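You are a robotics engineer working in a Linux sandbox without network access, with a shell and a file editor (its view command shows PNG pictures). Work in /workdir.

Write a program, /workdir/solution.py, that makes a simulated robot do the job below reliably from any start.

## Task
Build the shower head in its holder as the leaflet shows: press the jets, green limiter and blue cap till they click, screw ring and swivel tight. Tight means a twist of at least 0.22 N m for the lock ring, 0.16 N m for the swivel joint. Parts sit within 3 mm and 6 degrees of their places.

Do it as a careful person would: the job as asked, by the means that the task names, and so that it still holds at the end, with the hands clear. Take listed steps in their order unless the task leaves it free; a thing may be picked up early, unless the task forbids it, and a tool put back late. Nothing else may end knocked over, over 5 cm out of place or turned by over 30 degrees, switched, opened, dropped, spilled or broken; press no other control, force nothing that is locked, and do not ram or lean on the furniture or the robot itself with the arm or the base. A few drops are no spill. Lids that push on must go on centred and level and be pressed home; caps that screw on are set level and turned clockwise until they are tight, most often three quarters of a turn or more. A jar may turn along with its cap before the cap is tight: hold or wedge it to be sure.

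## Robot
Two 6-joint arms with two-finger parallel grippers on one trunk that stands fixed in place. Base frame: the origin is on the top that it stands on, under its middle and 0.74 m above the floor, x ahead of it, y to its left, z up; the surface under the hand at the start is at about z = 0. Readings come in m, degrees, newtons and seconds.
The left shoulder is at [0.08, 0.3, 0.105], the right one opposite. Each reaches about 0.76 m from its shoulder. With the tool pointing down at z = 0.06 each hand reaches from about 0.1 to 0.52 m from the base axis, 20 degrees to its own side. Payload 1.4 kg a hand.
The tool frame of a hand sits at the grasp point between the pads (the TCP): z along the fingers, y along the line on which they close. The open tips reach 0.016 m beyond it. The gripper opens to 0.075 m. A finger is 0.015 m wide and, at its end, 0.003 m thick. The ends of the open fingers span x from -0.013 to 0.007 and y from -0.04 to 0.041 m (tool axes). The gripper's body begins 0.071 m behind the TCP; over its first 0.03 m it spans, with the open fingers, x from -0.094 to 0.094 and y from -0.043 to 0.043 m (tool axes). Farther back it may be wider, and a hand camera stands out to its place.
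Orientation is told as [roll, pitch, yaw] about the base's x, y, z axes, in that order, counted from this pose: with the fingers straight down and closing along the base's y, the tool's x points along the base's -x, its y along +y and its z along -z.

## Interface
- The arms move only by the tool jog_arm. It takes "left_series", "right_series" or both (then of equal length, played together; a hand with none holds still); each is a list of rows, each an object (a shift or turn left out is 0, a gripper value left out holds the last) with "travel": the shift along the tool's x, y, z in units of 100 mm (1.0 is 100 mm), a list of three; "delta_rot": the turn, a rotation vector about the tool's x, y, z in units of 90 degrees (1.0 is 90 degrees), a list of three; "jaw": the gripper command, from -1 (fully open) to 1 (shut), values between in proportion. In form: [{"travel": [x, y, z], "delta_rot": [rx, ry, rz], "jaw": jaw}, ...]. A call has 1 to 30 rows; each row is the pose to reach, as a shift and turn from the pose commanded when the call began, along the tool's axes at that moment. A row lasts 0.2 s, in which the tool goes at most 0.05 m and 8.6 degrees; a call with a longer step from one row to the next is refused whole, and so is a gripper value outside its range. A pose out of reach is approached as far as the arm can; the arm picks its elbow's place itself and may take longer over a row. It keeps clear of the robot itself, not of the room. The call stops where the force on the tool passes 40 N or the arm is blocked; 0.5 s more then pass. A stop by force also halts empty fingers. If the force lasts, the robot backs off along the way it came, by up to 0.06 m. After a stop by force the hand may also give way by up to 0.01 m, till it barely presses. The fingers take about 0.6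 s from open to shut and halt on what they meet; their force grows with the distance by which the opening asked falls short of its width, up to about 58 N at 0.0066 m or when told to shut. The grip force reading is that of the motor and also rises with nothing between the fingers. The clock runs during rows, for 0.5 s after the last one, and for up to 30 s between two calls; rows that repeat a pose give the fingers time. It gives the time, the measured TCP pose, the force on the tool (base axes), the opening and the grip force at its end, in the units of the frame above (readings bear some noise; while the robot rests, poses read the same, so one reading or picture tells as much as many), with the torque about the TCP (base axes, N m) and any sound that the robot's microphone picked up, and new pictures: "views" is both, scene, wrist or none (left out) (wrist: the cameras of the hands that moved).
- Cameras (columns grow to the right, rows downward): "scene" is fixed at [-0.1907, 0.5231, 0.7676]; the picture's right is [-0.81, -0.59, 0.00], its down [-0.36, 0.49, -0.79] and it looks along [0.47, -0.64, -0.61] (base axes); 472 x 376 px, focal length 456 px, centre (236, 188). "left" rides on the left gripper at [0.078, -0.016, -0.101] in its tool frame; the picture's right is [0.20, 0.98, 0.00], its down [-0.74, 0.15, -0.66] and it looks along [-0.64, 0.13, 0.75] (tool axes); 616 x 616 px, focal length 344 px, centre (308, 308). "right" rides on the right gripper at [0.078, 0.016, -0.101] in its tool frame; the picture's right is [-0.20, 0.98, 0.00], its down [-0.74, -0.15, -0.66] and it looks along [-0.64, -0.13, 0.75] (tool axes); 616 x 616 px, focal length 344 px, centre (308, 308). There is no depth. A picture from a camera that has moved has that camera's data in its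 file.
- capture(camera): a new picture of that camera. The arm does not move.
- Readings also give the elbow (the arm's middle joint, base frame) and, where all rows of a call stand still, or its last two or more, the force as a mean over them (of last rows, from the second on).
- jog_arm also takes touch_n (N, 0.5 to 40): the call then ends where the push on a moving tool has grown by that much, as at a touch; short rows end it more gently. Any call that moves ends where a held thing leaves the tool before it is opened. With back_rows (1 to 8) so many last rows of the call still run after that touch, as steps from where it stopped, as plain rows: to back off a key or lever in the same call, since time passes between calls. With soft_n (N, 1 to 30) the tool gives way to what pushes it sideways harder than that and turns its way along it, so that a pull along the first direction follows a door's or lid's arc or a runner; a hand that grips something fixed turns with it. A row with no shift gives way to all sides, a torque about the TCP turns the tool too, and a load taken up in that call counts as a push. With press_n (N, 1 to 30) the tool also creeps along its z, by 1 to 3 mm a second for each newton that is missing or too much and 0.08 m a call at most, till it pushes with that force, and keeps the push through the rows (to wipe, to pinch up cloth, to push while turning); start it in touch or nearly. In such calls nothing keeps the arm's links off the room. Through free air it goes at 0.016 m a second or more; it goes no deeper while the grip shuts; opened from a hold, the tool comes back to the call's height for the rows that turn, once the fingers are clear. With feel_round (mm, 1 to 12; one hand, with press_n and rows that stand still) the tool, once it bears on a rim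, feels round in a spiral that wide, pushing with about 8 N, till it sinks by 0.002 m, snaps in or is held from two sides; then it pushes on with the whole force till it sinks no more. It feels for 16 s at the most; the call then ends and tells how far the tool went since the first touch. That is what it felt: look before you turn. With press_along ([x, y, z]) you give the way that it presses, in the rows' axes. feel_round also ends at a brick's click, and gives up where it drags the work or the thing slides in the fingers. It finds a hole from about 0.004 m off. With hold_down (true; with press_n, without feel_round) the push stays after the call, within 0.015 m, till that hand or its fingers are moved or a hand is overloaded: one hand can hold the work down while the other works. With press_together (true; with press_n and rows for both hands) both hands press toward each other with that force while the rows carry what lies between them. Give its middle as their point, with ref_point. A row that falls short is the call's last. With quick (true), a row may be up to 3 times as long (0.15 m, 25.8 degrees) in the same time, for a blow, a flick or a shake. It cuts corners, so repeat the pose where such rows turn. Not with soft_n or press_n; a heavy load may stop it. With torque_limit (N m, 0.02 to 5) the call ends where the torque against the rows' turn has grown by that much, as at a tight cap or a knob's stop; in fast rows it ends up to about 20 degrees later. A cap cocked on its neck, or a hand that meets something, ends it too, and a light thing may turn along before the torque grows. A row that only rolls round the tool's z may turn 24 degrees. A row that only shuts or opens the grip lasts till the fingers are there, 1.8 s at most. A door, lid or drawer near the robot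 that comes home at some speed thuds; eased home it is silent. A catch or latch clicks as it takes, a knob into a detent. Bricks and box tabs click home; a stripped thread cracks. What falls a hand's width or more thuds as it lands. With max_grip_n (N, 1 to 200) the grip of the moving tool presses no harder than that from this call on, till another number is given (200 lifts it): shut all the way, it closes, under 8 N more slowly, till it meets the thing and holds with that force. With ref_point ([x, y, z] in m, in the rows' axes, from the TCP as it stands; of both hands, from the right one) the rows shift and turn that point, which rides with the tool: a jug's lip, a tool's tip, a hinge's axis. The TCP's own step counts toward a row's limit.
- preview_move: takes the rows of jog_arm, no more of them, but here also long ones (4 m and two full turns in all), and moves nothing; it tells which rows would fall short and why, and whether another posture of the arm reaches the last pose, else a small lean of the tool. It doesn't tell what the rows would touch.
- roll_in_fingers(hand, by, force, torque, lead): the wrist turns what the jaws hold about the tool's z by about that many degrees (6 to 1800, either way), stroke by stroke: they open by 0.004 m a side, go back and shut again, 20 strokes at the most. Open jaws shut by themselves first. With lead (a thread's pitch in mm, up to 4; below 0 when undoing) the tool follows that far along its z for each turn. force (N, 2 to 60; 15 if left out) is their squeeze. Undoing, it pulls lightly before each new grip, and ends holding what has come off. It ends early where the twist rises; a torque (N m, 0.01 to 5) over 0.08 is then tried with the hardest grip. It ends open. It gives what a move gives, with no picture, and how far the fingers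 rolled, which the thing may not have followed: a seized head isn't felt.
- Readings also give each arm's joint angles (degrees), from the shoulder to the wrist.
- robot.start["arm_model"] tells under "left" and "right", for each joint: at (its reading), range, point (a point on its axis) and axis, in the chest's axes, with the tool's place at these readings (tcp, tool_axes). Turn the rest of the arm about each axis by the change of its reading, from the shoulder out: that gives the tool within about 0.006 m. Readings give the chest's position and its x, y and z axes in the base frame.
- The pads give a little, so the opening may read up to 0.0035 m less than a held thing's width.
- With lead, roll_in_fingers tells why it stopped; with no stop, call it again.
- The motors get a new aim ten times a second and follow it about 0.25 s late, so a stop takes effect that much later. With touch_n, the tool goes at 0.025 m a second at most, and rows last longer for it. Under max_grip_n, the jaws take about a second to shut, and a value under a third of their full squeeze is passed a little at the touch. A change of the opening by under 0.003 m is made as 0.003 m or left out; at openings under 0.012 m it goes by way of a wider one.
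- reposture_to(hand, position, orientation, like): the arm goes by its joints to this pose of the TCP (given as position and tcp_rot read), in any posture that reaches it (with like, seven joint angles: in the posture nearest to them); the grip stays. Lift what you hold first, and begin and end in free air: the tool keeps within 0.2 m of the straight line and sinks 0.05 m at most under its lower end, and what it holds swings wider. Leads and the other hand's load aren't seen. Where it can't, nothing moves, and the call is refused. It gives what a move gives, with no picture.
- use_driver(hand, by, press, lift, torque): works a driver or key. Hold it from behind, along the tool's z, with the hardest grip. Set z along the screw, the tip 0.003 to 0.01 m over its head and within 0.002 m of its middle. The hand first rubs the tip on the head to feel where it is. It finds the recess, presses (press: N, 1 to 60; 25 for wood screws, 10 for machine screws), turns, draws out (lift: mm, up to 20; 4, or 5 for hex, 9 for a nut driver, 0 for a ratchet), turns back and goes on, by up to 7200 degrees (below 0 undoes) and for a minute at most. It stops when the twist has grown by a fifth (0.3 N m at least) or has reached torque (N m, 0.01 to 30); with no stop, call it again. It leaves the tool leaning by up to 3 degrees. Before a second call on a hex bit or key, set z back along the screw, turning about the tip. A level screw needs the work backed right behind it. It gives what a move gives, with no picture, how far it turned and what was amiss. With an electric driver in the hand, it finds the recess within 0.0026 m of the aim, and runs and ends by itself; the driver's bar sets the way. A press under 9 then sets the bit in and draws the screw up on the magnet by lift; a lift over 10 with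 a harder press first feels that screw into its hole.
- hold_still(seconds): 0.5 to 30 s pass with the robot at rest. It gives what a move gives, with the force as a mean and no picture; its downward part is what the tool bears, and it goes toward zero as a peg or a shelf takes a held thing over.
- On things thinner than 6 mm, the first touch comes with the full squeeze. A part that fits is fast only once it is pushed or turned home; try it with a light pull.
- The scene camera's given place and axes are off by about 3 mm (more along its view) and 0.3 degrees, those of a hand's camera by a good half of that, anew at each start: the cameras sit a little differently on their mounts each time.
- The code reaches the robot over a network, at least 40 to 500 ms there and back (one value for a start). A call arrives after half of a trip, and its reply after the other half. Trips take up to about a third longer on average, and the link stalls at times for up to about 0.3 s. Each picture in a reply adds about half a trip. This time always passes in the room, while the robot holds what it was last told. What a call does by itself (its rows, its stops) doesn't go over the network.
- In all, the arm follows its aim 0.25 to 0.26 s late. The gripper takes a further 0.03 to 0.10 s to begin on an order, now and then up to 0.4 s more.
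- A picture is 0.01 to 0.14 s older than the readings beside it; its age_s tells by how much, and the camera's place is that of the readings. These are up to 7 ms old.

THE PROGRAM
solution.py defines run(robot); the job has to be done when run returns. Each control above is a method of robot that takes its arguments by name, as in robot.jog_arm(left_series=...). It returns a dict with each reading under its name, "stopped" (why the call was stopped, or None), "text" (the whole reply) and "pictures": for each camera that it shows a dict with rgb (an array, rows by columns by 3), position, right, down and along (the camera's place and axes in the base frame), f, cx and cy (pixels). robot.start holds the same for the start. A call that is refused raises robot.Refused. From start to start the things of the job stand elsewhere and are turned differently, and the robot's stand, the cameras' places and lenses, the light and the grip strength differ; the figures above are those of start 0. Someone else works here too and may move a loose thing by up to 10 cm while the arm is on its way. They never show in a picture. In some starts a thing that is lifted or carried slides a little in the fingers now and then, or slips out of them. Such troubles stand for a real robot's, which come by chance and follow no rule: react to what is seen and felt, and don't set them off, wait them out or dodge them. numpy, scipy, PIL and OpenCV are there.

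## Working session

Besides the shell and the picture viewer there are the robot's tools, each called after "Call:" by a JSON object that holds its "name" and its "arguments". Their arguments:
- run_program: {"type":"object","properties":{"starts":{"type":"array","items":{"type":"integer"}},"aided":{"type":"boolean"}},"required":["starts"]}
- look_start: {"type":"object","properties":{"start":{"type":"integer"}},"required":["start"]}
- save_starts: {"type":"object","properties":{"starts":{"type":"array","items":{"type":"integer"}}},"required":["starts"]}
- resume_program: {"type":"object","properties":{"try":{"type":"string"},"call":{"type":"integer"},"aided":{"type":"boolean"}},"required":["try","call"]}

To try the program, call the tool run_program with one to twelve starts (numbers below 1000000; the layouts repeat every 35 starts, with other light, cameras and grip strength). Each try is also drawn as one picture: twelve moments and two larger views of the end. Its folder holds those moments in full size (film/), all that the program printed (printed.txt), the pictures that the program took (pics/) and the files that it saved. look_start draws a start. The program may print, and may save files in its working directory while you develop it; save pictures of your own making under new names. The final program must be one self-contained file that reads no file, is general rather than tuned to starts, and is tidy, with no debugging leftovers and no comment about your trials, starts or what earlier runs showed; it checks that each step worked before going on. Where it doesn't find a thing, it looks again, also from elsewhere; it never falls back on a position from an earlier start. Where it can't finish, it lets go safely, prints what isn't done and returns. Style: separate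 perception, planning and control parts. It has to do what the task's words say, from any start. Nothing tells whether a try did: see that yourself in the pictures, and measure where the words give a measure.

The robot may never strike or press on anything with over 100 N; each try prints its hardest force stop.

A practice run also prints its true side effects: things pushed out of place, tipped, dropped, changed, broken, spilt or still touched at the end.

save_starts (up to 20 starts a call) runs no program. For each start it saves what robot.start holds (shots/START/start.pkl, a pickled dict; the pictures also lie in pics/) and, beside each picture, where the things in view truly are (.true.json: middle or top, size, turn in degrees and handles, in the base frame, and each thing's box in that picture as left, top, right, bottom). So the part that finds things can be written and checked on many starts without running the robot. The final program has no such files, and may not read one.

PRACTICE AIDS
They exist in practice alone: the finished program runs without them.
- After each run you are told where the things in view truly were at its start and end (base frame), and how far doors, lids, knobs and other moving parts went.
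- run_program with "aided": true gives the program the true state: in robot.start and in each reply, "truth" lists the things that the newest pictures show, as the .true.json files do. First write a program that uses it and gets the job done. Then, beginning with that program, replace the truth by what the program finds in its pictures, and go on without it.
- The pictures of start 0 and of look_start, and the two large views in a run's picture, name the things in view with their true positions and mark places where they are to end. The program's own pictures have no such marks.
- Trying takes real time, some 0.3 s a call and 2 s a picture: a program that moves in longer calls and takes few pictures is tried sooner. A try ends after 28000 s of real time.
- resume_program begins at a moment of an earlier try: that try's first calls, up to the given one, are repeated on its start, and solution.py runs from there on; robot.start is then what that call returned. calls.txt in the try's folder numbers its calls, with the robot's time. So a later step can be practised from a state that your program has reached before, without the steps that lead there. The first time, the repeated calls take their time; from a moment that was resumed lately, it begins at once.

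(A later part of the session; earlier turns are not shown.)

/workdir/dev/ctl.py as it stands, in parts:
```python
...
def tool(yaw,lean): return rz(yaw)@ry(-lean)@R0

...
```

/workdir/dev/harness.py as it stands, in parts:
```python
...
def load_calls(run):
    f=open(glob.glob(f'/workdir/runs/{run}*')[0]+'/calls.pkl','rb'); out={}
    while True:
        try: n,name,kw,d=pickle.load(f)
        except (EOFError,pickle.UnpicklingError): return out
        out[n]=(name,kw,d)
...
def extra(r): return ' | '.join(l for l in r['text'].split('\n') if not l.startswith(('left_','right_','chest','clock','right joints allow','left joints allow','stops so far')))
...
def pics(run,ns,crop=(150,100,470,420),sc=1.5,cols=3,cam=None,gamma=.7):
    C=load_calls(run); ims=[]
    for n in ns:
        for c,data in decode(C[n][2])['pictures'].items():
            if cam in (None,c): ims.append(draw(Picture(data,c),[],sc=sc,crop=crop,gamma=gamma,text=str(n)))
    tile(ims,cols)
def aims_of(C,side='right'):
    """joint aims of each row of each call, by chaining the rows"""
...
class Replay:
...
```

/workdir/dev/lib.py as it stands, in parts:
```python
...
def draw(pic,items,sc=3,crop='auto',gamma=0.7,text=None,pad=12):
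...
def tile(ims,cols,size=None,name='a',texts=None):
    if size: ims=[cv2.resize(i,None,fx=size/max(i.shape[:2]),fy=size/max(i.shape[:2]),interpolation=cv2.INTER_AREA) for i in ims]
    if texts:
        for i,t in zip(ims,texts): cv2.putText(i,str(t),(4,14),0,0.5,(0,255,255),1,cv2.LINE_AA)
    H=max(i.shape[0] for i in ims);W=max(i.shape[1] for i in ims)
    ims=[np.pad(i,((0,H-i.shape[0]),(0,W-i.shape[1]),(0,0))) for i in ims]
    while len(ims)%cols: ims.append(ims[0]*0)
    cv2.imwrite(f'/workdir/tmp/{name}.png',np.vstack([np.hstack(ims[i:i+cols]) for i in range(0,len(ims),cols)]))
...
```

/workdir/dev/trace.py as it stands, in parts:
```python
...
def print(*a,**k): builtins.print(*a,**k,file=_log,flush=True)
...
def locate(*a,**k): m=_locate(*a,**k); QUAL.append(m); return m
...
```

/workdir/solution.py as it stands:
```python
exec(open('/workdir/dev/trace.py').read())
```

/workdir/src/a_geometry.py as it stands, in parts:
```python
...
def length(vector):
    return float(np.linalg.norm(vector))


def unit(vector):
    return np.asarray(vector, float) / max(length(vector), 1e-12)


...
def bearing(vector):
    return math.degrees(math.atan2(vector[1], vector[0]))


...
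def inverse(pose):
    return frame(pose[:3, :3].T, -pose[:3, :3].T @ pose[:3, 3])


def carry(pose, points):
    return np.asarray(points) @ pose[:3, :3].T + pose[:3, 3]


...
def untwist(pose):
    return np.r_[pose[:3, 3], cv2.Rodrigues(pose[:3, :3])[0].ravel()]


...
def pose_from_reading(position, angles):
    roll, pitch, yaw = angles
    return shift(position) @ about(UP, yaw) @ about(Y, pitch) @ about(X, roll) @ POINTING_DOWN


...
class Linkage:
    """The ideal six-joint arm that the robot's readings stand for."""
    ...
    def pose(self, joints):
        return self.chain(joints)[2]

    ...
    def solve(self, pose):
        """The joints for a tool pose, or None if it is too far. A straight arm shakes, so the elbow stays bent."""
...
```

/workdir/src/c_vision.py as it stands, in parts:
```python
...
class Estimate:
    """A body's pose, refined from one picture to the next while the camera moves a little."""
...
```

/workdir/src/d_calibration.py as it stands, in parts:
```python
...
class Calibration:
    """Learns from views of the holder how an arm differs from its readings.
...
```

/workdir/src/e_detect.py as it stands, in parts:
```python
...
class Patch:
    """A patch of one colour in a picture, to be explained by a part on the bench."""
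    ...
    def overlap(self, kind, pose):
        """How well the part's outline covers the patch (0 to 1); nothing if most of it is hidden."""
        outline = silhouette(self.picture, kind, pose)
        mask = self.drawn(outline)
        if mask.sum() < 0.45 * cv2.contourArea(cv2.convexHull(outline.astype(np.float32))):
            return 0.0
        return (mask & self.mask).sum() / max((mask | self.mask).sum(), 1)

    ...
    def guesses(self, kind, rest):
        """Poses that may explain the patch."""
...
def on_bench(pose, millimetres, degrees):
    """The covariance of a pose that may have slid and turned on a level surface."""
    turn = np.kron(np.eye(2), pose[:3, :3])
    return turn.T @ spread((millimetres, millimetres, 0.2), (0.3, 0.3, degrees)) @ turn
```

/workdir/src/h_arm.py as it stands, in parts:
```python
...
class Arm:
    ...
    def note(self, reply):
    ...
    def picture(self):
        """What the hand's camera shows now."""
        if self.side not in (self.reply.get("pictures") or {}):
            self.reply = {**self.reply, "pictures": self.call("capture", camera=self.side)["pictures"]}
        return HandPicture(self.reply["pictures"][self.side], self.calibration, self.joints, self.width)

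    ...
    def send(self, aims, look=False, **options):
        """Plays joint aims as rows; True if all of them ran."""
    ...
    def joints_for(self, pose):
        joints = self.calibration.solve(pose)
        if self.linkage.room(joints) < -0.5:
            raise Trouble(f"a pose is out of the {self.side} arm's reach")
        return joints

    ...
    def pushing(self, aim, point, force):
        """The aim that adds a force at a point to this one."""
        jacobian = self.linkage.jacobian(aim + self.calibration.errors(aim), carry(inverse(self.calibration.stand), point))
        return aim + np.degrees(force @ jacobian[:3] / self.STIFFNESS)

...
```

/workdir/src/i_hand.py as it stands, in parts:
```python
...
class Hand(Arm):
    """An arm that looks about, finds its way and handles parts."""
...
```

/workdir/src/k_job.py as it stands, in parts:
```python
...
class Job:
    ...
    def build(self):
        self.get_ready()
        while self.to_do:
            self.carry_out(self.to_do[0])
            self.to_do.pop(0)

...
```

```bash
cd /workdir && export OMP_NUM_THREADS=1 && python3 -c "
exec(open('dev/harness.py').read())
for run,side,ns in (('044_start46','right',[85,86,87,88,104,105,121,122,123,157,158,159]),('044_start11','right',[100,101,102,103,116,117,118]),('044_start11','left',list(range(123,137))+[260,261,262,263]),('043_start11','left',[42,43,44,45,46,320,321,322,323,324])):
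  C=load_calls(run); A=aims_of(C,side); L=Linkage(side); print(run)
  for n in ns:
    if n not in A: continue
    name,kw,d=C[n]; P=pose_from_reading(d[side+'_position'],d[side+'_tcp_rot']); a=L.pose(A[n][-1]); prev=C[n-1][2]
    print(n,len(A[n]),f'{d[\"clock\"]-prev[\"clock\"]:.1f}s','tip',(carry(P,TIPS)*1e3).round(),'aim-read',((a-P)[:3,3]*1e3).round(),f'{length((a-P)[:3,3])*1e3:.0f}mm {np.degrees(length(untwist(inverse(a)@P)[3:])):.1f}deg','dq',(A[n][-1]-np.delete(d[side+'_joint angles'],2)).round(1),d[side+'_contact_force'],extra(d)[:70])
"; grep -h "blocked" runs/04[01]*/log.txt runs/03*/log.txt | wc -l
```

```text
044_start46
85 11 2.8s tip [596. -15.  36.] aim-read [ -4.   0. -10.] 11mm 1.4deg dq [0.3 0.4 0.7 0.1 0.4 0.4] [1.5, 0.5, 1.2] 
86 3 1.2s tip [596. -17.  32.] aim-read [-35. -20. -61.] 73mm 12.2deg dq [0.  3.4 2.5 6.4 1.4 0.1] [-1.4, 0.6, 8.0] 
87 2 1.0s tip [595. -18.  31.] aim-read [-48. -27. -79.] 96mm 16.3deg dq [ 0.   4.6  3.2  8.4  1.8 -0. ] [1.8, 0.2, 11.6] 
88 2 1.5s tip [598. -15.  37.] aim-read [ -66.  -38. -102.] 127mm 21.8deg dq [ 0.   6.   4.2 11.5  2.6 -0. ] [0.8, 1.0, 0.1] stopped in row 2 (right hand): the arm was blocked; the commanded pose
104 3 1.2s tip [593. -20.  37.] aim-read [-45. -24. -73.] 89mm 15.5deg dq [-0.   5.   2.2  8.1  0.3 -0.1] [2.5, 1.0, 13.4] 
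105 2 1.5s tip [599. -16.  45.] aim-read [ -69.  -37. -102.] 129mm 23.0deg dq [-0.   6.9  3.6 12.6  0.4  0. ] [0.0, -0.5, 0.0] stopped in row 2 (right hand): the arm was blocked (hand on something 
121 9 2.5s tip [594. -19.  42.] aim-read [  2.   3. -12.] 12mm 0.2deg dq [ 0.3  1.2  0.4 -1.6  0.3  0.2] [0.6, -0.1, 5.5] 
122 4 1.4s tip [590. -22.  37.] aim-read [-44. -24. -73.] 88mm 15.3deg dq [-0.1  5.1  2.1  8.1  0.3 -0. ] [0.9, 0.8, 11.5] 
123 2 1.6s tip [600. -18.  46.] aim-read [ -71.  -38. -103.] 131mm 23.7deg dq [ 0.   7.   3.3 13.3  0.4 -0. ] [1.4, 1.0, -0.4] stopped in row 2 (right hand): the arm was blocked (hand on something 
157 9 2.4s tip [596. -18.  42.] aim-read [ -0.   2. -12.] 12mm 0.5deg dq [ 0.3  0.9  0.9 -1.4  0.5  0.4] [1.1, 0.5, 6.9] 
158 3 1.2s tip [592. -21.  36.] aim-read [-44. -24. -73.] 88mm 15.3deg dq [-0.1  5.1  2.2  8.1  0.2 -0.1] [-2.1, -1.1, 12.7] 
159 2 1.5s tip [599. -18.  44.] aim-read [ -68.  -37. -102.] 128mm 22.9deg dq [-0.1  7.   3.1 12.8  0.4 -0. ] [-0.6, 0.7, 0.3] heard: snap | stopped in row 2 (right hand): the arm was blocked (hand
044_start11
100 11 3.0s tip [596. -15.  34.] aim-read [ -4.  -1. -11.] 11mm 1.7deg dq [0.3 0.7 0.2 0.6 0.4 0.3] [-1.9, -1.9, -0.5] 
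101 3 1.4s tip [596. -18.  31.] aim-read [-36. -20. -61.] 74mm 12.6deg dq [0.  3.3 2.3 6.8 1.4 0.1] [3.5, 0.4, 10.3] 
102 2 1.2s tip [594. -17.  28.] aim-read [-48. -29. -78.] 96mm 16.5deg dq [-0.1  4.6  3.   8.8  1.9 -0. ] [-0.9, -0.8, 11.2] 
103 2 1.7s tip [598. -14.  35.] aim-read [ -67.  -40. -102.] 128mm 22.4deg dq [-0.1  6.   3.9 12.2  2.9 -0. ] [0.3, 0.3, 0.1] stopped in row 2 (right hand): the arm was blocked; the commanded pose
116 9 2.6s tip [594. -18.  42.] aim-read [  1.   2. -13.] 13mm 0.4deg dq [ 0.1  0.3  2.4 -3.1  0.1  0.1] [0.3, -1.3, 5.7] 
117 4 1.6s tip [590. -21.  37.] aim-read [-43. -24. -72.] 87mm 15.1deg dq [ 0.   5.1  2.2  7.9  0.3 -0.1] [-0.3, 1.2, 12.6] 
118 2 1.7s tip [597. -17.  44.] aim-read [ -68.  -37. -100.] 127mm 22.9deg dq [-0.1  7.1  2.8 12.9  0.4 -0.1] [0.6, 0.3, -0.3] heard: snap | stopped in row 2 (right hand): the arm was blocked (hand
044_start11
124 25 5.8s tip [683.  32.  70.] aim-read [ 3. -0. -6.] 7mm 0.9deg dq [-0.1  0.8  0.2 -1.4 -0.   0.7] [-3.1, 2.0, -0.5] 
125 5 2.4s tip [698.  21.  39.] aim-read [ 3. -2. -6.] 7mm 0.8deg dq [ 0.1  1.2 -0.7 -0.9  0.1  0.8] [-7.2, 2.5, -0.2] 
126 9 2.6s tip [704.  18.  34.] aim-read [ -1.  -1. -15.] 15mm 1.2deg dq [ 0.2  1.2  0.4 -0.5  0.2  0.7] [1.2, -0.6, 1.2] 
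127 2 1.2s tip [704.  18.  30.] aim-read [ -1.  -1. -15.] 15mm 1.1deg dq [ 0.2  1.2  0.4 -0.5  0.2  0.7] [0.0, 0.3, 0.8] 
128 2 1.2s tip [703.  19.  27.] aim-read [ -1.  -1. -13.] 13mm 1.1deg dq [ 0.2  1.3 -0.1 -0.4  0.2  0.7] [1.4, -0.1, 0.8] 
129 9 2.6s tip [704.  18.  29.] aim-read [-0. -0. -9.] 9mm 0.7deg dq [ 0.1  0.6  0.7 -0.9  0.3  0.7] [1.5, -0.4, 0.3] 
130 9 2.5s tip [706.  19.  33.] aim-read [ -1.  -0. -12.] 12mm 1.2deg dq [ 0.1  0.7  0.8 -0.6  0.2  0.9] [0.0, -0.4, 0.1] 
131 2 1.2s tip [706.  19.  31.] aim-read [ -2.  -0. -14.] 14mm 1.3deg dq [ 0.1  0.8  1.1 -0.8  0.2  0.9] [0.8, 0.1, 1.7] 
132 2 1.2s tip [706.  19.  27.] aim-read [ -1.  -0. -11.] 11mm 1.2deg dq [ 0.1  0.7  0.6 -0.4  0.2  0.8] [1.4, -0.8, 1.6] 
133 9 2.6s tip [704.  19.  28.] aim-read [ 0. -0. -6.] 6mm 0.9deg dq [ 0.1  0.7 -0.5  0.3  0.3  0.7] [2.2, -0.6, -0.1] 
134 22 1.2s tip [705.  19.  26.] aim-read [-29. -56. -37.] 73mm 5.5deg dq [ 6.3  5.8 -6.7  6.9  4.5  4.7] [5.0, -1.2, 0.5] stopped in row 2 (left hand): the force on the tool passed its limit a
135 2 1.2s tip [706.  20.  26.] aim-read [-0. -0.  0.] 1mm 0.1deg dq [ 0.1 -0.1  0.  -0.1 -0.1 -0. ] [1.5, -0.9, 1.1] 
136 7 2.2s tip [686.  31.  64.] aim-read [-0.  2. 15.] 15mm 1.6deg dq [-0.3 -2.   1.4 -0.9 -0.3 -0. ] [6.0, -1.6, -0.6] 
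260 3 1.4s tip [594.  33.  40.] aim-read [-32.  19. -57.] 68mm 11.6deg dq [-0.   3.1  2.3  6.1  1.6 -0. ] [1.3, -0.3, 7.7] 
261 2 1.2s tip [592.  34.  38.] aim-read [-44.  25. -74.] 89mm 15.2deg dq [-0.   4.2  3.   7.9  2.2 -0.1] [2.6, -0.9, 11.8] 
262 2 1.2s tip [592.  34.  37.] aim-read [-57.  33. -90.] 111mm 19.2deg dq [-0.   5.3  3.7  9.9  2.8 -0.1] [1.5, -1.8, 13.4] 
263 2 1.7s tip [596.  31.  43.] aim-read [ -74.   42. -112.] 141mm 24.9deg dq [-0.   6.8  4.3 13.4  3.6 -0.2] [0.0, 0.0, -0.9] heard: snap | stopped in row 2 (left hand): the arm was blocked; the c
043_start11
42 2 1.2s tip [526.  31.  37.] aim-read [-25.  15. -40.] 49mm 8.9deg dq [0.  2.9 1.5 4.4 0.5 0. ] [1.1, -0.6, 6.0] 
43 2 1.1s tip [526.  31.  36.] aim-read [-34.  21. -53.] 66mm 11.8deg dq [ 0.   3.9  2.2  5.6  0.6 -0.1] [0.6, -0.4, 9.7] 
44 2 1.2s tip [525.  32.  34.] aim-read [-43.  25. -64.] 81mm 14.4deg dq [0.1 4.8 3.  6.7 0.8 0. ] [0.6, 0.2, 12.0] 
45 2 1.2s tip [524.  32.  33.] aim-read [-52.  32. -75.] 97mm 17.3deg dq [0.  5.8 3.7 7.8 1.  0. ] [0.8, -0.2, 15.7] 
46 2 1.3s tip [525.  32.  31.] aim-read [-63.  37. -85.] 112mm 20.3deg dq [0.1 6.6 4.4 9.3 1.1 0. ] [-1.1, 0.4, 17.0] heard: snap
320 3 1.4s tip [596.  32.  38.] aim-read [-26.  16. -51.] 59mm 10.0deg dq [0.  3.1 2.3 4.4 1.9 0.1] [3.5, -1.6, 9.3] 
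321 2 1.2s tip [594.  32.  36.] aim-read [-35.  22. -66.] 78mm 13.3deg dq [0.  4.5 2.5 6.1 2.6 0.2] [1.3, 0.0, 9.6] 
322 2 1.2s tip [594.  32.  35.] aim-read [-44.  29. -81.] 97mm 16.7deg dq [0.  5.9 2.2 8.2 3.1 0.2] [1.6, -0.7, 13.3] 
323 2 1.2s tip [593.  33.  33.] aim-read [-55.  35. -95.] 115mm 19.9deg dq [0.  6.9 3.2 9.4 3.8 0.3] [-1.7, 0.5, 14.7] 
324 2 1.2s tip [592.  33.  29.] aim-read [ -66.   41. -105.] 131mm 23.0deg dq [ 0.   7.9  3.5 11.1  4.5  0.1] [2.6, -1.7, 19.8] heard: snap
0
```

```bash
cd /workdir && cat > dev/probe_push.py <<'E'
exec(open('/workdir/dev/harness.py').read())
def arm_at(robot,run,n,side):
    C=load_calls(run); a=Arm.__new__(Arm); a.robot,a.side,a.linkage=robot,side,Linkage(side); a.load=None; a.sounds=[]; a.adrift=False
    A=aims_of(C,side); m=max(k for k in A if k<=n); a.aim=A[m][-1]; a.opening=(1-C[m][1][side+'_series'][-1]['jaw'])*OPEN/2
    a.calibration=Calibration(a.linkage,np.eye(4)); a.note(robot.start); return a
def show(a,tag):
    P=a.linkage.pose(a.reading); print(tag,(carry(P,TIPS)*1e3).round(1),a.reply[a.side+'_contact_force'],a.reply[a.side+'_torque'],round(a.reply['clock'],1),extra(a.reply)[:300],flush=True)
def run(robot):
    a=arm_at(robot,'044_start46',85,'right'); j=a.joints; point=carry(a.pose,TIPS)-UP*.013; show(a,'start')
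    for f in (9,12):
        a.send([a.pushing(j,point,-UP*f)]*2); show(a,f)
    way=(a.linkage.pose(a.pushing(j,point,-UP*13))-a.linkage.pose(a.aim))[:3,3]
    along=(unit(way)@a.linkage.pose(a.aim)[:3,:3]).tolist()
    for n in (14,18,22):
        r=robot.jog_arm(right_series=[{'jaw':1}]*8,press_n=n,press_along=along); a.note(r); show(a,f'press {n}')
        if r['stopped'] or a.sounds: break
    for k in range(2):
        r=robot.jog_arm(right_series=[{'jaw':1}]*2); a.note(r); show(a,'after')
E
echo "exec(open('/workdir/dev/probe_push.py').read())" > solution.py
```

```text
(no output)
```

Call:
{"name": "resume_program", "arguments": {"try": "runs/044_start46", "call": 85, "aided": true}}

```text
start 46: the program ran to its end; ended at 189 s after 5 calls; force stops 0; side effects: sh jet3 is still touched; picture: runs/045_start46/film.png
truly, at the start (base frame, m): water spreader middle [0.355, 0.159, 0.007], turned 37.0 degrees; back shell middle [0.787, 0.077, 0.024], turned 178.0 degrees; grit filter middle [0.391, -0.205, 0.011], turned 167.0 degrees; jet insert middle [0.416, -0.096, 0.01], turned -144.0 degrees; jet insert middle [0.262, -0.192, 0.01], turned 178.0 degrees; jet insert middle [0.691, 0.003, 0.01], turned 170.0 degrees; jet insert middle [0.468, -0.115, 0.01], turned 158.0 degrees; lock ring middle [0.733, -0.116, 0.006], turned 129.0 degrees; flow limiter middle [0.438, 0.012, 0.008], turned 116.0 degrees; swivel joint middle [0.531, 0.134, 0.016], turned 136.0 degrees; dust cap middle [0.359, -0.028, 0.009], turned -134.0 degrees; leaflet middle [0.645, 0.287, 0.133], turned -3.0 degrees; shower face plate middle [0.558, 0.01, 0.053], turned 0.0 degrees
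truly, at the end (base frame, m): water spreader middle [0.355, 0.159, 0.007], turned 37.0 degrees; back shell middle [0.787, 0.077, 0.024], turned 178.0 degrees; grit filter middle [0.391, -0.205, 0.011], turned 167.0 degrees; jet insert middle [0.525, 0.044, 0.023], turned -146.0 degrees; jet insert middle [0.525, -0.024, 0.023], turned -166.0 degrees; jet insert middle [0.691, 0.003, 0.01], turned 170.0 degrees; jet insert middle [0.593, -0.023, 0.024], turned -171.0 degrees; lock ring middle [0.733, -0.116, 0.006], turned 129.0 degrees; flow limiter middle [0.438, 0.012, 0.008], turned 116.0 degrees; swivel joint middle [0.531, 0.134, 0.016], turned 136.0 degrees; dust cap middle [0.359, -0.028, 0.009], turned -134.0 degrees; shower face plate middle [0.558, 0.01, 0.053], turned 0.0 degrees; leaflet middle [0.645, 0.287, 0.133], turned -3.0 degrees
start [596.2 -14.7  35.6] [1.3, 0.1, 2.3] [-0.04, 0.06, 0.02] 181.5 
9 [596.3 -17.3  32.8] [1.6, 0.3, 8.8] [0.01, -0.04, 0.01] 182.8 
12 [593.9 -17.   30.2] [-1.5, -0.5, 11.4] [0.09, -0.09, -0.06] 183.8 
press 14 [597.8 -15.3  35.5] [2.0, 1.1, 0.2] [0.05, 0.09, 0.05] 186.5 heard: snap | stopped in row 8 (right hand): the arm was blocked; the commanded pose is now the measured one
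after [597.7 -15.4  35.5] [-0.1, 0.8, 0.2] [0.09, 0.04, -0.01] 187.5 
after [597.7 -15.4  35.4] [0.2, -0.2, 0.6] [0.06, 0.08, -0.02] 188.5
```

```bash
cd /workdir && python3 - <<'E'
s=open('dev/probe_push.py').read()
s=s[:s.index('def run(')]+'''def run(robot):
    a=arm_at(robot,'044_start46',85,'right'); j=a.joints; point=carry(a.pose,TIPS)-UP*.013; show(a,'start')
    out=unit((point-a.linkage.root)*(1,1,0))
    for name,side,rows in (('plain',0,2),('lean .3',.3,2),('lean .5',.5,2)):
        for f in (9,12,13,14,15,16,17,18,19,20,22,24):
            ok=a.send([a.pushing(j,point,(out*side-UP)*f)]*rows)
            d=untwist(inverse(a.linkage.pose(a.reading))@a.linkage.pose(a.aim))
            show(a,f'{name} {f} {length(d[:3])*1e3:.0f}mm {np.degrees(length(d[3:])):.1f}deg {(a.aim-a.reading).round(1)}')
            if not ok: break
        a.send([j]*2)
'''
open('dev/probe_push.py','w').write(s)
E
```

```text
(no output)
```

Call:
{"name": "resume_program", "arguments": {"try": "runs/044_start46", "call": 85, "aided": true}}

```text
start 46: the program ran to its end; ended at 213 s after 29 calls; force stops 0; side effects: sh jet3 is still touched; picture: runs/046_start46/film.png
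truly, at the start (base frame, m): water spreader middle [0.355, 0.159, 0.007], turned 37.0 degrees; back shell middle [0.787, 0.077, 0.024], turned 178.0 degrees; grit filter middle [0.391, -0.205, 0.011], turned 167.0 degrees; jet insert middle [0.416, -0.096, 0.01], turned -144.0 degrees; jet insert middle [0.262, -0.192, 0.01], turned 178.0 degrees; jet insert middle [0.691, 0.003, 0.01], turned 170.0 degrees; jet insert middle [0.468, -0.115, 0.01], turned 158.0 degrees; lock ring middle [0.733, -0.116, 0.006], turned 129.0 degrees; flow limiter middle [0.438, 0.012, 0.008], turned 116.0 degrees; swivel joint middle [0.531, 0.134, 0.016], turned 136.0 degrees; dust cap middle [0.359, -0.028, 0.009], turned -134.0 degrees; leaflet middle [0.645, 0.287, 0.133], turned -3.0 degrees; shower face plate middle [0.558, 0.01, 0.053], turned 0.0 degrees
truly, at the end (base frame, m): water spreader middle [0.355, 0.159, 0.007], turned 37.0 degrees; back shell middle [0.787, 0.077, 0.024], turned 178.0 degrees; grit filter middle [0.391, -0.205, 0.011], turned 167.0 degrees; jet insert middle [0.524, 0.044, 0.023], turned -145.0 degrees; jet insert middle [0.525, -0.024, 0.023], turned -165.0 degrees; jet insert middle [0.691, 0.003, 0.01], turned 170.0 degrees; jet insert middle [0.593, -0.024, 0.023], turned -171.0 degrees; lock ring middle [0.733, -0.116, 0.006], turned 129.0 degrees; swivel joint middle [0.531, 0.134, 0.016], turned 136.0 degrees; dust cap middle [0.359, -0.028, 0.009], turned -134.0 degrees; shower face plate middle [0.558, 0.01, 0.053], turned 1.0 degrees; leaflet middle [0.645, 0.287, 0.133], turned -3.0 degrees
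 13.3deg [-0.   4.9  2.5  5.7  2.2 -0.3] [596.9 -16.9  31.5] [-1.5, -0.8, 10.8] [0.05, 0.0, 0.02] 190.6 
lean .3 14 92mm 14.3deg [-0.1  5.3  2.7  6.2  2.3 -0.4] [596.8 -16.7  31.1] [0.2, -0.7, 12.6] [0.09, 0.03, -0.01] 191.6 
lean .3 15 98mm 15.4deg [-0.1  5.6  2.8  6.8  2.5 -0.4] [596.9 -16.7  30.5] [-1.4, -1.3, 13.0] [0.08, 0.05, 0.04] 192.6 
lean .3 16 105mm 16.4deg [-0.1  6.   3.   7.2  2.7 -0.4] [596.6 -16.2  30.4] [-0.9, 0.0, 13.0] [0.02, 0.03, 0.03] 193.6 
lean .3 17 110mm 17.2deg [ 0.1  6.3  3.3  7.5  3.  -0.4] [597.  -18.1  29.1] [-3.3, -1.9, 15.8] [0.02, 0.02, -0.03] 194.6 
lean .3 18 115mm 18.1deg [-0.   6.8  3.2  7.9  3.  -0.4] [595.7 -18.1  27.8] [-3.7, -1.3, 15.5] [0.18, 0.0, 0.03] 195.6 heard: snap
lean .3 19 122mm 19.2deg [ 0.   7.3  3.3  8.5  3.3 -0.5] [595.8 -18.1  27.8] [-3.0, -1.6, 19.3] [0.07, 0.07, -0.02] 196.6 
lean .3 20 0mm 0.0deg [0. 0. 0. 0. 0. 0.] [597.9 -15.5  34.6] [0.1, -0.8, 2.2] [0.01, 0.04, 0.0] 198.1 stopped in row 2 (right hand): the arm was blocked; the commanded pose is now the measured one
lean .5 9 48mm 6.6deg [-0.   3.2  1.1  2.1  1.6 -0.4] [597.8 -16.6  31.9] [-4.9, -2.0, 7.2] [0.08, -0.05, 0.0] 200.3 
lean .5 12 64mm 8.9deg [-0.   4.4  1.5  2.8  2.3 -0.6] [597.7 -16.6  30.9] [-3.2, -2.1, 10.3] [0.03, 0.09, 0.0] 201.3 
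lean .5 13 70mm 9.4deg [-0.   4.6  2.   2.7  2.4 -0.6] [597.6 -16.6  30.5] [-7.9, -3.2, 10.9] [0.1, -0.06, 0.02] 202.3 
lean .5 14 75mm 10.1deg [-0.   4.9  2.2  2.8  2.6 -0.7] [597.7 -16.5  30.4] [-4.2, -2.6, 13.2] [0.05, 0.02, -0.06] 203.3 
lean .5 15 81mm 10.9deg [ 0.   5.3  2.4  3.   2.9 -0.7] [597.9 -17.   30.2] [-3.1, -2.0, 15.2] [-0.01, 0.1, -0.03] 204.5 
lean .5 16 86mm 11.5deg [-0.   5.7  2.5  3.1  3.  -0.8] [597.3 -16.6  29.6] [-7.8, -3.0, 14.3] [0.07, 0.02, 0.02] 205.5 
lean .5 17 91mm 12.3deg [ 0.1  6.   2.8  3.2  3.2 -0.8] [598.2 -17.8  29.5] [-4.8, -2.2, 16.3] [0.05, 0.06, -0.03] 206.5 
lean .5 18 97mm 13.0deg [-0.1  6.5  2.8  3.6  3.3 -0.9] [597.5 -16.7  29.3] [-4.6, -2.2, 16.9] [0.05, 0.07, -0.03] 207.5 
lean .5 19 102mm 13.8deg [-0.   6.8  2.9  3.7  3.6 -0.9] [597.3 -16.7  28.9] [-7.8, -3.5, 18.5] [0.04, 0.01, -0.03] 208.5 
lean .5 20 107mm 14.4deg [ 0.   7.1  3.3  3.7  3.8 -1. ] [597.8 -17.5  28.5] [-6.7, -3.4, 18.8] [0.05, 0.12, -0.03] 209.5 
lean .5 22 118mm 15.9deg [ 0.   7.9  3.5  4.2  4.2 -1.1] [597.4 -17.4  28. ] [-8.3, -4.5, 20.8] [0.04, 0.06, 0.0] 210.5 
lean .5 24 128mm 17.4deg [ 0.1  8.8  3.6  4.7  4.6 -1.3] [597.5 -18.1  27.4] [-11.6, -4.8, 22.6] [0.13, 0.03, 0.02] 211.5
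```

```bash
cd /workdir && export OMP_NUM_THREADS=1 && sed -n '/^#349 put_down/,/^#410 in_place/p' runs/044_start11/log.txt | cut -c1-200; python3 -c "
exec(open('dev/harness.py').read())
C=load_calls('044_start11')
for n in range(349,411):
    if 'truth' in C[n][2] and C[n][2]['pictures']: print(n,list(C[n][2]['pictures']),[(t['centre'],t['yaw'],t['tilt']) for t in C[n][2]['truth'] if t['name']=='back shell'],C[n][2]['left_tcp_rot'],C[n][2]['left_width'])
pics('044_start11',[393,394,395,396,397],crop=(0,0,616,616),sc=.7)"
```

```text
#349 put_down (40 350 0) now she(40 355 25)67/1 T(49 354 24)/0
#349 plan shell (40 355 25) tilt0 1 by right tilt 45 w 38 ease 26.5 direct
#359 close_on (31.4 0.0 44.1) ax(-38.5 -0.0) q0.58/283 w 0.0352
#360   load (31.0 -0.7 44.5) ax(-38.1 1.2) d(-0.4 -0.7 0.4) 1.3deg q0.60/237 0.60 w 0.0351
Trying again: the shell can't be put in as it is held.
#362   load (31.0 -0.6 44.5) ax(-38.0 1.2) d(-0.0 0.0 0.0) 0.1deg q0.62/236 0.62 w 0.0351
#366 put_down (40 350 0) now she(30 361 25)127/0 T(38 360 24)/0
#366 plan shell (30 361 25) tilt0 0 by left tilt 0 w 38 ease 26.2 relay to 0 [6s]
#380 close_on (-0.7 -0.0 54.2) ax(1.3 0.0) q0.67/251 w 0.0365
#381   load (-0.8 0.2 54.3) ax(1.3 -0.4) d(-0.1 0.2 0.0) 0.4deg q0.66/234 0.66 w 0.0365
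#382   load (-0.8 0.2 54.2) ax(1.2 -0.5) d(0.0 0.0 -0.0) 0.1deg q0.68/234 0.68 w 0.0365
#386 put_down (40 350 0) now she(43 358 26)100/1 T(51 357 24)/0
#386 plan shell (43 358 26) tilt0 1 by left tilt 45 w 38 ease 23.2 direct
#394 close_on (33.2 0.0 42.7) ax(-40.2 -0.0) q0.30/281 w 0.0344
#395   load (33.2 0.0 42.7) ax(-40.2 -0.0) d(0.0 0.0 0.0) 0.0deg q0.22/236 0.26 w 0.0344
#396   load (33.2 0.0 42.7) ax(-40.2 -0.0) d(0.0 0.0 0.0) 0.0deg q0.15/236 0.25 w 0.0344
#396 sight_mark holder q0.22/79 guide q0.15/67 mark (-0.1 -0.1 0.0) plate (-0.1 -0.1) 0.1
#397   load (33.2 0.0 42.7) ax(-40.2 -0.0) d(0.0 0.0 0.0) 0.0deg q0.16/236 0.26 w 0.0344
#397 line_up yaw 121 stroke 0 ease 14.4
#399 enter (-1.7 0.7 -12.2)
#408 sight_mark holder q0.64/122 guide q0.60/89 mark (-0.2 -0.5 0.4) plate (-0.1 -0.3) 0.1
#409 sight_mark holder q0.60/127 guide q0.53/92 mark (-0.3 -0.9 0.1) plate (-0.2 -0.4) 0.1
#410 sight_mark holder q0.64/147 guide q0.55/92 mark (-0.3 -0.8 -0.1) plate (-0.2 -0.4) 0.1
#410 in_place shell False fast True h 0.0 q0.15/236 T(8 -1 48)/0
349 ['left'] [([0.203, 0.051, 0.024], 80.0, 0)] [0.2, -52.1, -122.2] 0.0541
351 ['right'] [([0.203, 0.051, 0.024], 80.0, 0)] [2.5, -74.0, -1.9] 0.0541
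352 ['right'] [([0.203, 0.051, 0.024], 80.0, 0)] [2.5, -74.0, -1.9] 0.0541Traceback (most recent call last):
  File "<string>", line 5, in <module>
    if 'truth' in C[n][2] and C[n][2]['pictures']: print(n,list(C[n][2]['pictures']),[(t['centre'],t['yaw'],t['tilt']) for t in C[n][2]['truth'] if t['name']=='back shell'],C[n][2]['left_tcp_rot'],C[n][2]['left_width'])
                                                                                                                                                                             ~~~~~~~^^^^^^^^^^^^^^^^
KeyError: 'left_tcp_rot'
```

View /workdir/tmp/a.png

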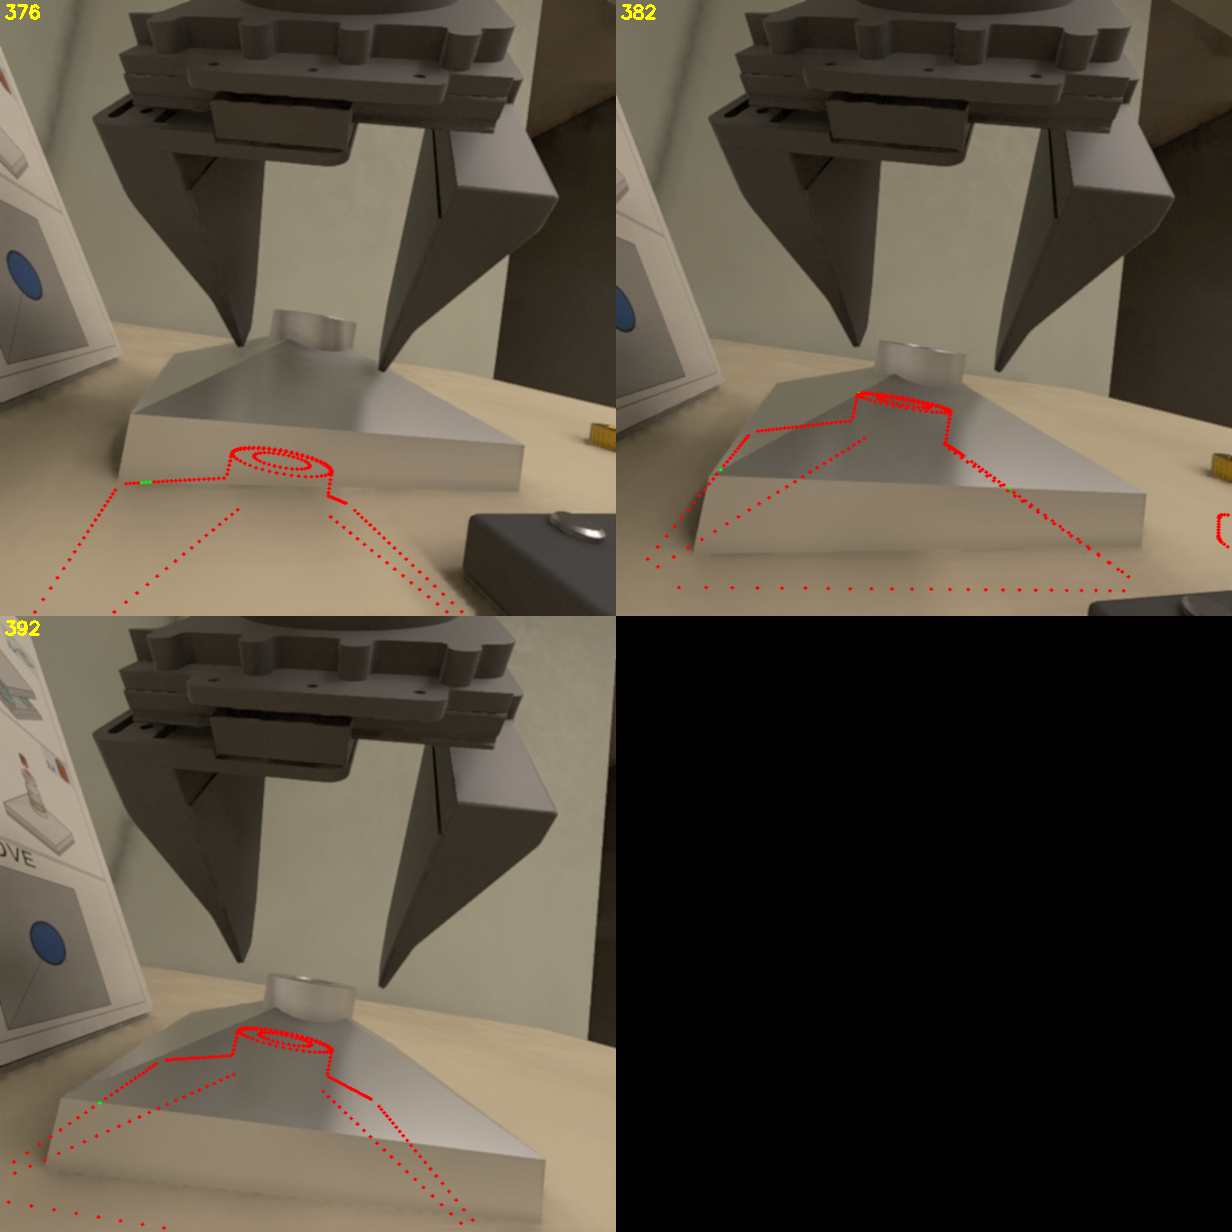

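```bash
cd /workdir && export OMP_NUM_THREADS=1 && cat > tmp/r11.py <<'E'
exec(open('/workdir/dev/harness.py').read())
ims=[]
_ex=Patch.explain
def ex(s,choices,screens):
    r=_ex(s,choices,screens)
    if r and r.kind is SHELL and 385<R.n<396:
        m=locate(s.picture,SHELL_BODY,r.pose,on_bench(r.pose,1,2),screens)
        print(R.n,s.picture.camera,f'yaw {bearing(r.pose[:,0])%90:.0f} merit {r.merit:.0f} q {m.quality:.2f} ov {s.overlap(SHELL,r.pose):.2f}',s.area,f'{s.whole:.2f}',[(round(bearing(g[:,0])%90),round(s.overlap(SHELL,g),2)) for g in s.guesses(SHELL,SHELL.rests[0])],[t['yaw']%90 for t in R.C[R.n][2]['truth'] if t['name']=='back shell'])
        ims.append(draw(s.picture,[(SHELL.body,inverse(s.picture.pose)@r.pose)],sc=1,crop=None,text=str(R.n)))
    return r
Patch.explain=ex
_rf=Estimate.refine
def rf(s,p,*a,**k):
    before=s.pose; r=_rf(s,p,*a,**k)
    if s.body is SHELL_BODY and R.n>385:
        print(R.n,'shell',s.match.quality,s.match.count,bearing(before[:,0])%90,bearing(s.pose[:,0])%90)
        if R.n>392: ims.append(draw(p,[(SHELL_BODY,s.match.pose)],sc=1,crop=None,text=str(R.n)))
    return r
Estimate.refine=rf
R=Replay('044_start11',394); job=Job(R)
try: job.build()
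except Stop: pass
tile(ims,3,size=420)
E
cat > tmp/r46.py <<'E'
exec(open('/workdir/dev/harness.py').read())
import traceback
_j=Arm.joints_for
def j(s,pose):
    try: return _j(s,pose)
    except Trouble:
        print(R.n,s.calibration.solve(pose),s.joints,np.degrees(s.calibration.values[:9]),[f.name for f in traceback.extract_stack()][-6:]); raise
Arm.joints_for=j
R=Replay('044_start46',200); job=Job(R)
try: job.build()
except Stop: pass
E
python3 tmp/r46.py > tmp/o46.txt & python3 tmp/r11.py; wait; cat tmp/o46.txt
```

```text
Trying again: the jet has been moved.
Trying again: the shell can't be put in as it is held.
386 left yaw 80 merit 100 q 0.62 ov 0.97 44208 0.77 [(81, np.float64(0.97)), (72, np.float64(0.88)), (0, np.float64(0.87))] [81.0]
388 left yaw 19 merit 79 q 0.44 ov 0.86 48552 1.00 [(54, np.float64(0.85)), (18, np.float64(0.84)), (27, np.float64(0.83))] [81.0]
388 shell 0.44184873180921785 217 18.797235078751534 19.08338810038208
389 shell 0.3161817918367868 287 19.08338810038208 19.05708298304824
393 shell 0.3040758811593052 281 19.05708298304824 19.028126452719125
182 None [21.83 67.85 35.03 27.06 79.73 -9.85] [-0.01 -0.09  0.03  0.83 -0.85  1.16  0.42 -0.06  0.52] ['fetch', 'take', 'close_on', 'approach', 'glide_down', 'j']
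Trying again: a pose is out of the right arm's reach.
191 None [21.93 68.05 33.53 28.24 79.86 -9.65] [-0.01 -0.09  0.03  0.83 -0.85  1.16  0.42 -0.06  0.52] ['fetch', 'take', 'close_on', 'approach', 'glide_down', 'j']
Trying again: a pose is out of the right arm's reach.
199 None [21.93 67.85 34.53 27.34 80.01 -9.75] [-0.01 -0.05  0.02  0.84 -0.85  1.17  0.43 -0.05  0.53] ['fetch', 'take', 'close_on', 'approach', 'glide_down', 'j']
Trying again: a pose is out of the right arm's reach.
```

View /workdir/tmp/a.png

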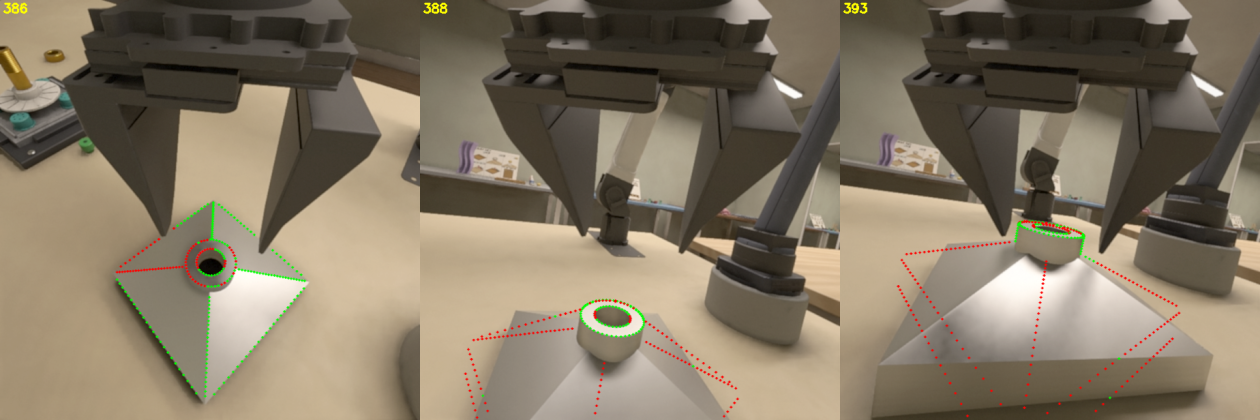

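```bash
cd /workdir && export OMP_NUM_THREADS=1 && cat > tmp/r11.py <<'E'
exec(open('/workdir/dev/harness.py').read())
def hp(p): return (carry(inverse(job.scene.holder),p)*1e3).round(0)
_d=Hand.drag
def d(s,h):
    print('DRAG',R.n,s.side,'thing',hp(h.thing.place),'tip',hp(carry(h.tool,TIPS)),'end',hp(carry(h.tool,TIPS)+h.way),'x',(h.tool[:3,0]@job.scene.holder[:3,:3]).round(2),'z',(h.tool[:3,2]@job.scene.holder[:3,:3]).round(2),s.joints_for(h.tool).round())
    s.on=True; _d(s,h); s.on=False
Hand.drag=d
_s=Arm.send
def snd(s,aims,*a,**k):
    r=_s(s,aims,*a,**k)
    if getattr(s,'on',0): print('   ',R.n,len(aims),hp(carry(s.pose,TIPS)),s.reply[s.side+'_contact_force'],round(s.joints[2]-13.76),round(s.aim[2]-13.76))
    return r
Arm.send=snd
R=Replay('044_start11',194); job=Job(R)
try: job.build()
except Stop: pass
E
python3 tmp/r11.py
```

```text
DRAG 123 left thing [  -5. -133.   10.] tip [  19. -149.    5.] end [ -39. -134.    5.] x [-0.97  0.26 -0.  ] z [-0.18 -0.68 -0.71] [20. 62. 50. 18. 93. 95.]
    124 25 [  23. -125.   51.] [-3.1, 2.0, -0.5] 42 42
    125 5 [  18. -142.   18.] [-7.2, 2.5, -0.2] 38 37
    126 9 [  16. -148.   13.] [1.2, -0.6, 1.2] 36 36
    127 2 [  16. -148.   10.] [0.0, 0.3, 0.8] 36 36
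    128 2 [  17. -147.    6.] [1.4, -0.1, 0.8] 36 36
    129 9 [  15. -148.    9.] [1.5, -0.4, 0.3] 34 35
    130 9 [  17. -150.   12.] [0.0, -0.4, 0.1] 34 35
    131 2 [  16. -151.   11.] [0.8, 0.1, 1.7] 34 35
    132 2 [  16. -150.    6.] [1.4, -0.8, 1.6] 35 36
    133 9 [  17. -148.    7.] [2.2, -0.6, -0.1] 36 35
    134 22 [  17. -150.    6.] [5.0, -1.2, 0.5] 36 36
    135 2 [  16. -149.    5.] [1.5, -0.9, 1.1] 36 36
    136 7 [  25. -129.   43.] [6.0, -1.6, -0.6] 40 41
Trying again: the jet has been moved.
DRAG 141 left thing [  -6. -134.   10.] tip [  18. -150.    5.] end [ -40. -134.    5.] x [-0.97  0.26 -0.  ] z [-0.18 -0.68 -0.71] [20. 63. 49. 19. 93. 95.]
    142 25 [  23. -124.   51.] [1.6, -1.1, 1.0] 41 41
    143 6 [  23. -139.   11.] [-1.4, 0.8, 0.5] 38 37
    144 9 [  18. -144.    5.] [0.6, 0.3, 1.6] 36 36
    145 9 [  19. -145.    5.] [-0.4, 0.4, 0.6] 35 34
    146 9 [  17. -147.    6.] [-5.3, 1.7, 0.4] 33 32
    147 9 [  17. -150.    8.] [1.8, -1.0, 0.5] 31 31
    148 22 [ -13. -139.   -1.] [-4.6, 6.0, 3.0] 30 29
    149 2 [ -11. -140.    2.] [0.3, 0.1, 0.9] 29 30
    150 7 [  -2. -119.   41.] [4.8, -1.9, -0.9] 34 36
DRAG 152 right thing [ -30. -131.    9.] tip [ -54. -147.    5.] end [  19. -127.    5.] x [ 0.97  0.26 -0.  ] z [ 0.18 -0.68 -0.71] [19. 63. 49. 22. 94. 92.]
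    153 28 [ -57. -114.   42.] [-3.3, -1.0, 0.2] 43 41
    154 5 [ -61. -129.    3.] [-1.5, 0.7, -0.2] 41 37
    155 9 [ -56. -134.    1.] [0.5, -0.4, 2.4] 38 36
    156 9 [ -55. -136.    1.] [-1.8, -1.2, 1.8] 36 33
    157 9 [ -54. -138.    1.] [-3.4, -1.6, 1.9] 34 31
    158 9 [ -53. -140.    3.] [0.0, 0.7, 0.6] 32 29
    159 9 [ -50. -141.    1.] [-2.4, -1.6, 0.9] 30 27
    160 9 [ -52. -144.    7.] [0.0, 0.3, 1.0] 28 25
    161 9 [ -52. -145.   11.] [2.9, 0.4, -0.1] 27 24
    162 2 [ -52. -145.    7.] [3.6, 1.2, -0.4] 28 25
    163 22 [ -22. -131.    0.] [-3.4, -5.8, 5.7] 32 27
    164 2 [ -22. -132.    2.] [4.4, 1.8, 2.4] 34 32
    165 7 [ -31. -103.   33.] [2.6, 1.7, -0.7] 41 40
DRAG 167 right thing [  -2. -122.    9.] tip [ -26. -138.    5.] end [  18. -127.    5.] x [ 0.97  0.26 -0.  ] z [ 0.18 -0.68 -0.71] [22. 64. 47. 23. 96. 94.]
    168 2 [ -36. -109.   39.] [-5.6, -2.0, 0.9] 41 39
    169 5 [ -31. -121.    3.] [-3.7, -1.8, 0.0] 38 34
    170 9 [ -28. -128.    1.] [1.8, -0.5, 3.3] 36 33
    171 9 [ -27. -128.    1.] [1.1, -0.4, 1.4] 34 31
    172 9 [ -26. -130.    1.] [-1.9, -1.3, 2.2] 33 29
    173 9 [ -27. -132.    2.] [1.1, 0.0, 1.0] 30 27
    174 9 [ -30. -136.    1.] [-3.4, -1.0, 1.4] 28 25
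    175 9 [ -29. -139.    8.] [3.7, 0.7, 0.2] 25 22
    176 22 [ -18. -132.    1.] [-1.2, -5.1, 4.8] 31 27
    177 2 [ -21. -134.    2.] [4.1, 1.5, 2.0] 33 31
    178 7 [ -31. -106.   34.] [4.4, 1.9, 0.0] 40 39
DRAG 180 right thing [  -2. -122.    9.] tip [ -27. -138.    5.] end [  17. -127.    5.] x [ 0.97  0.26 -0.  ] z [ 0.18 -0.68 -0.71] [22. 64. 47. 23. 96. 94.]
    181 2 [ -36. -113.   43.] [6.1, 2.0, 0.1] 40 39
    182 6 [ -31. -121.    4.] [-3.7, -1.3, -0.5] 38 34
    183 9 [ -28. -128.   -0.] [-3.0, -2.2, 1.5] 36 32
    184 9 [ -26. -130.    0.] [0.9, -0.2, 0.5] 33 30
    185 9 [ -25. -131.    0.] [2.2, 0.5, 1.2] 31 28
    186 9 [ -28. -134.    3.] [-0.7, 0.2, 0.9] 29 26
    187 9 [ -28. -137.    5.] [3.2, 1.0, 0.7] 26 23
    188 9 [ -24. -138.   13.] [0.9, -1.3, 0.8] 23 20
    189 9 [ -25. -138.    9.] [2.4, 0.2, -0.2] 24 21
    190 22 [ -16. -131.   -1.] [-3.8, -6.1, 4.8] 30 26
    191 2 [ -20. -132.    2.] [5.0, 2.0, 0.9] 32 30
    192 7 [ -30. -105.   34.] [4.1, 1.9, 0.1] 40 39
DRAG 194 left thing [  -1. -122.    9.] tip [  23. -138.    5.] end [ -21. -127.    5.] x [-0.97  0.26 -0.  ] z [-0.18 -0.68 -0.71] [20. 58. 57. 15. 93. 95.]
```

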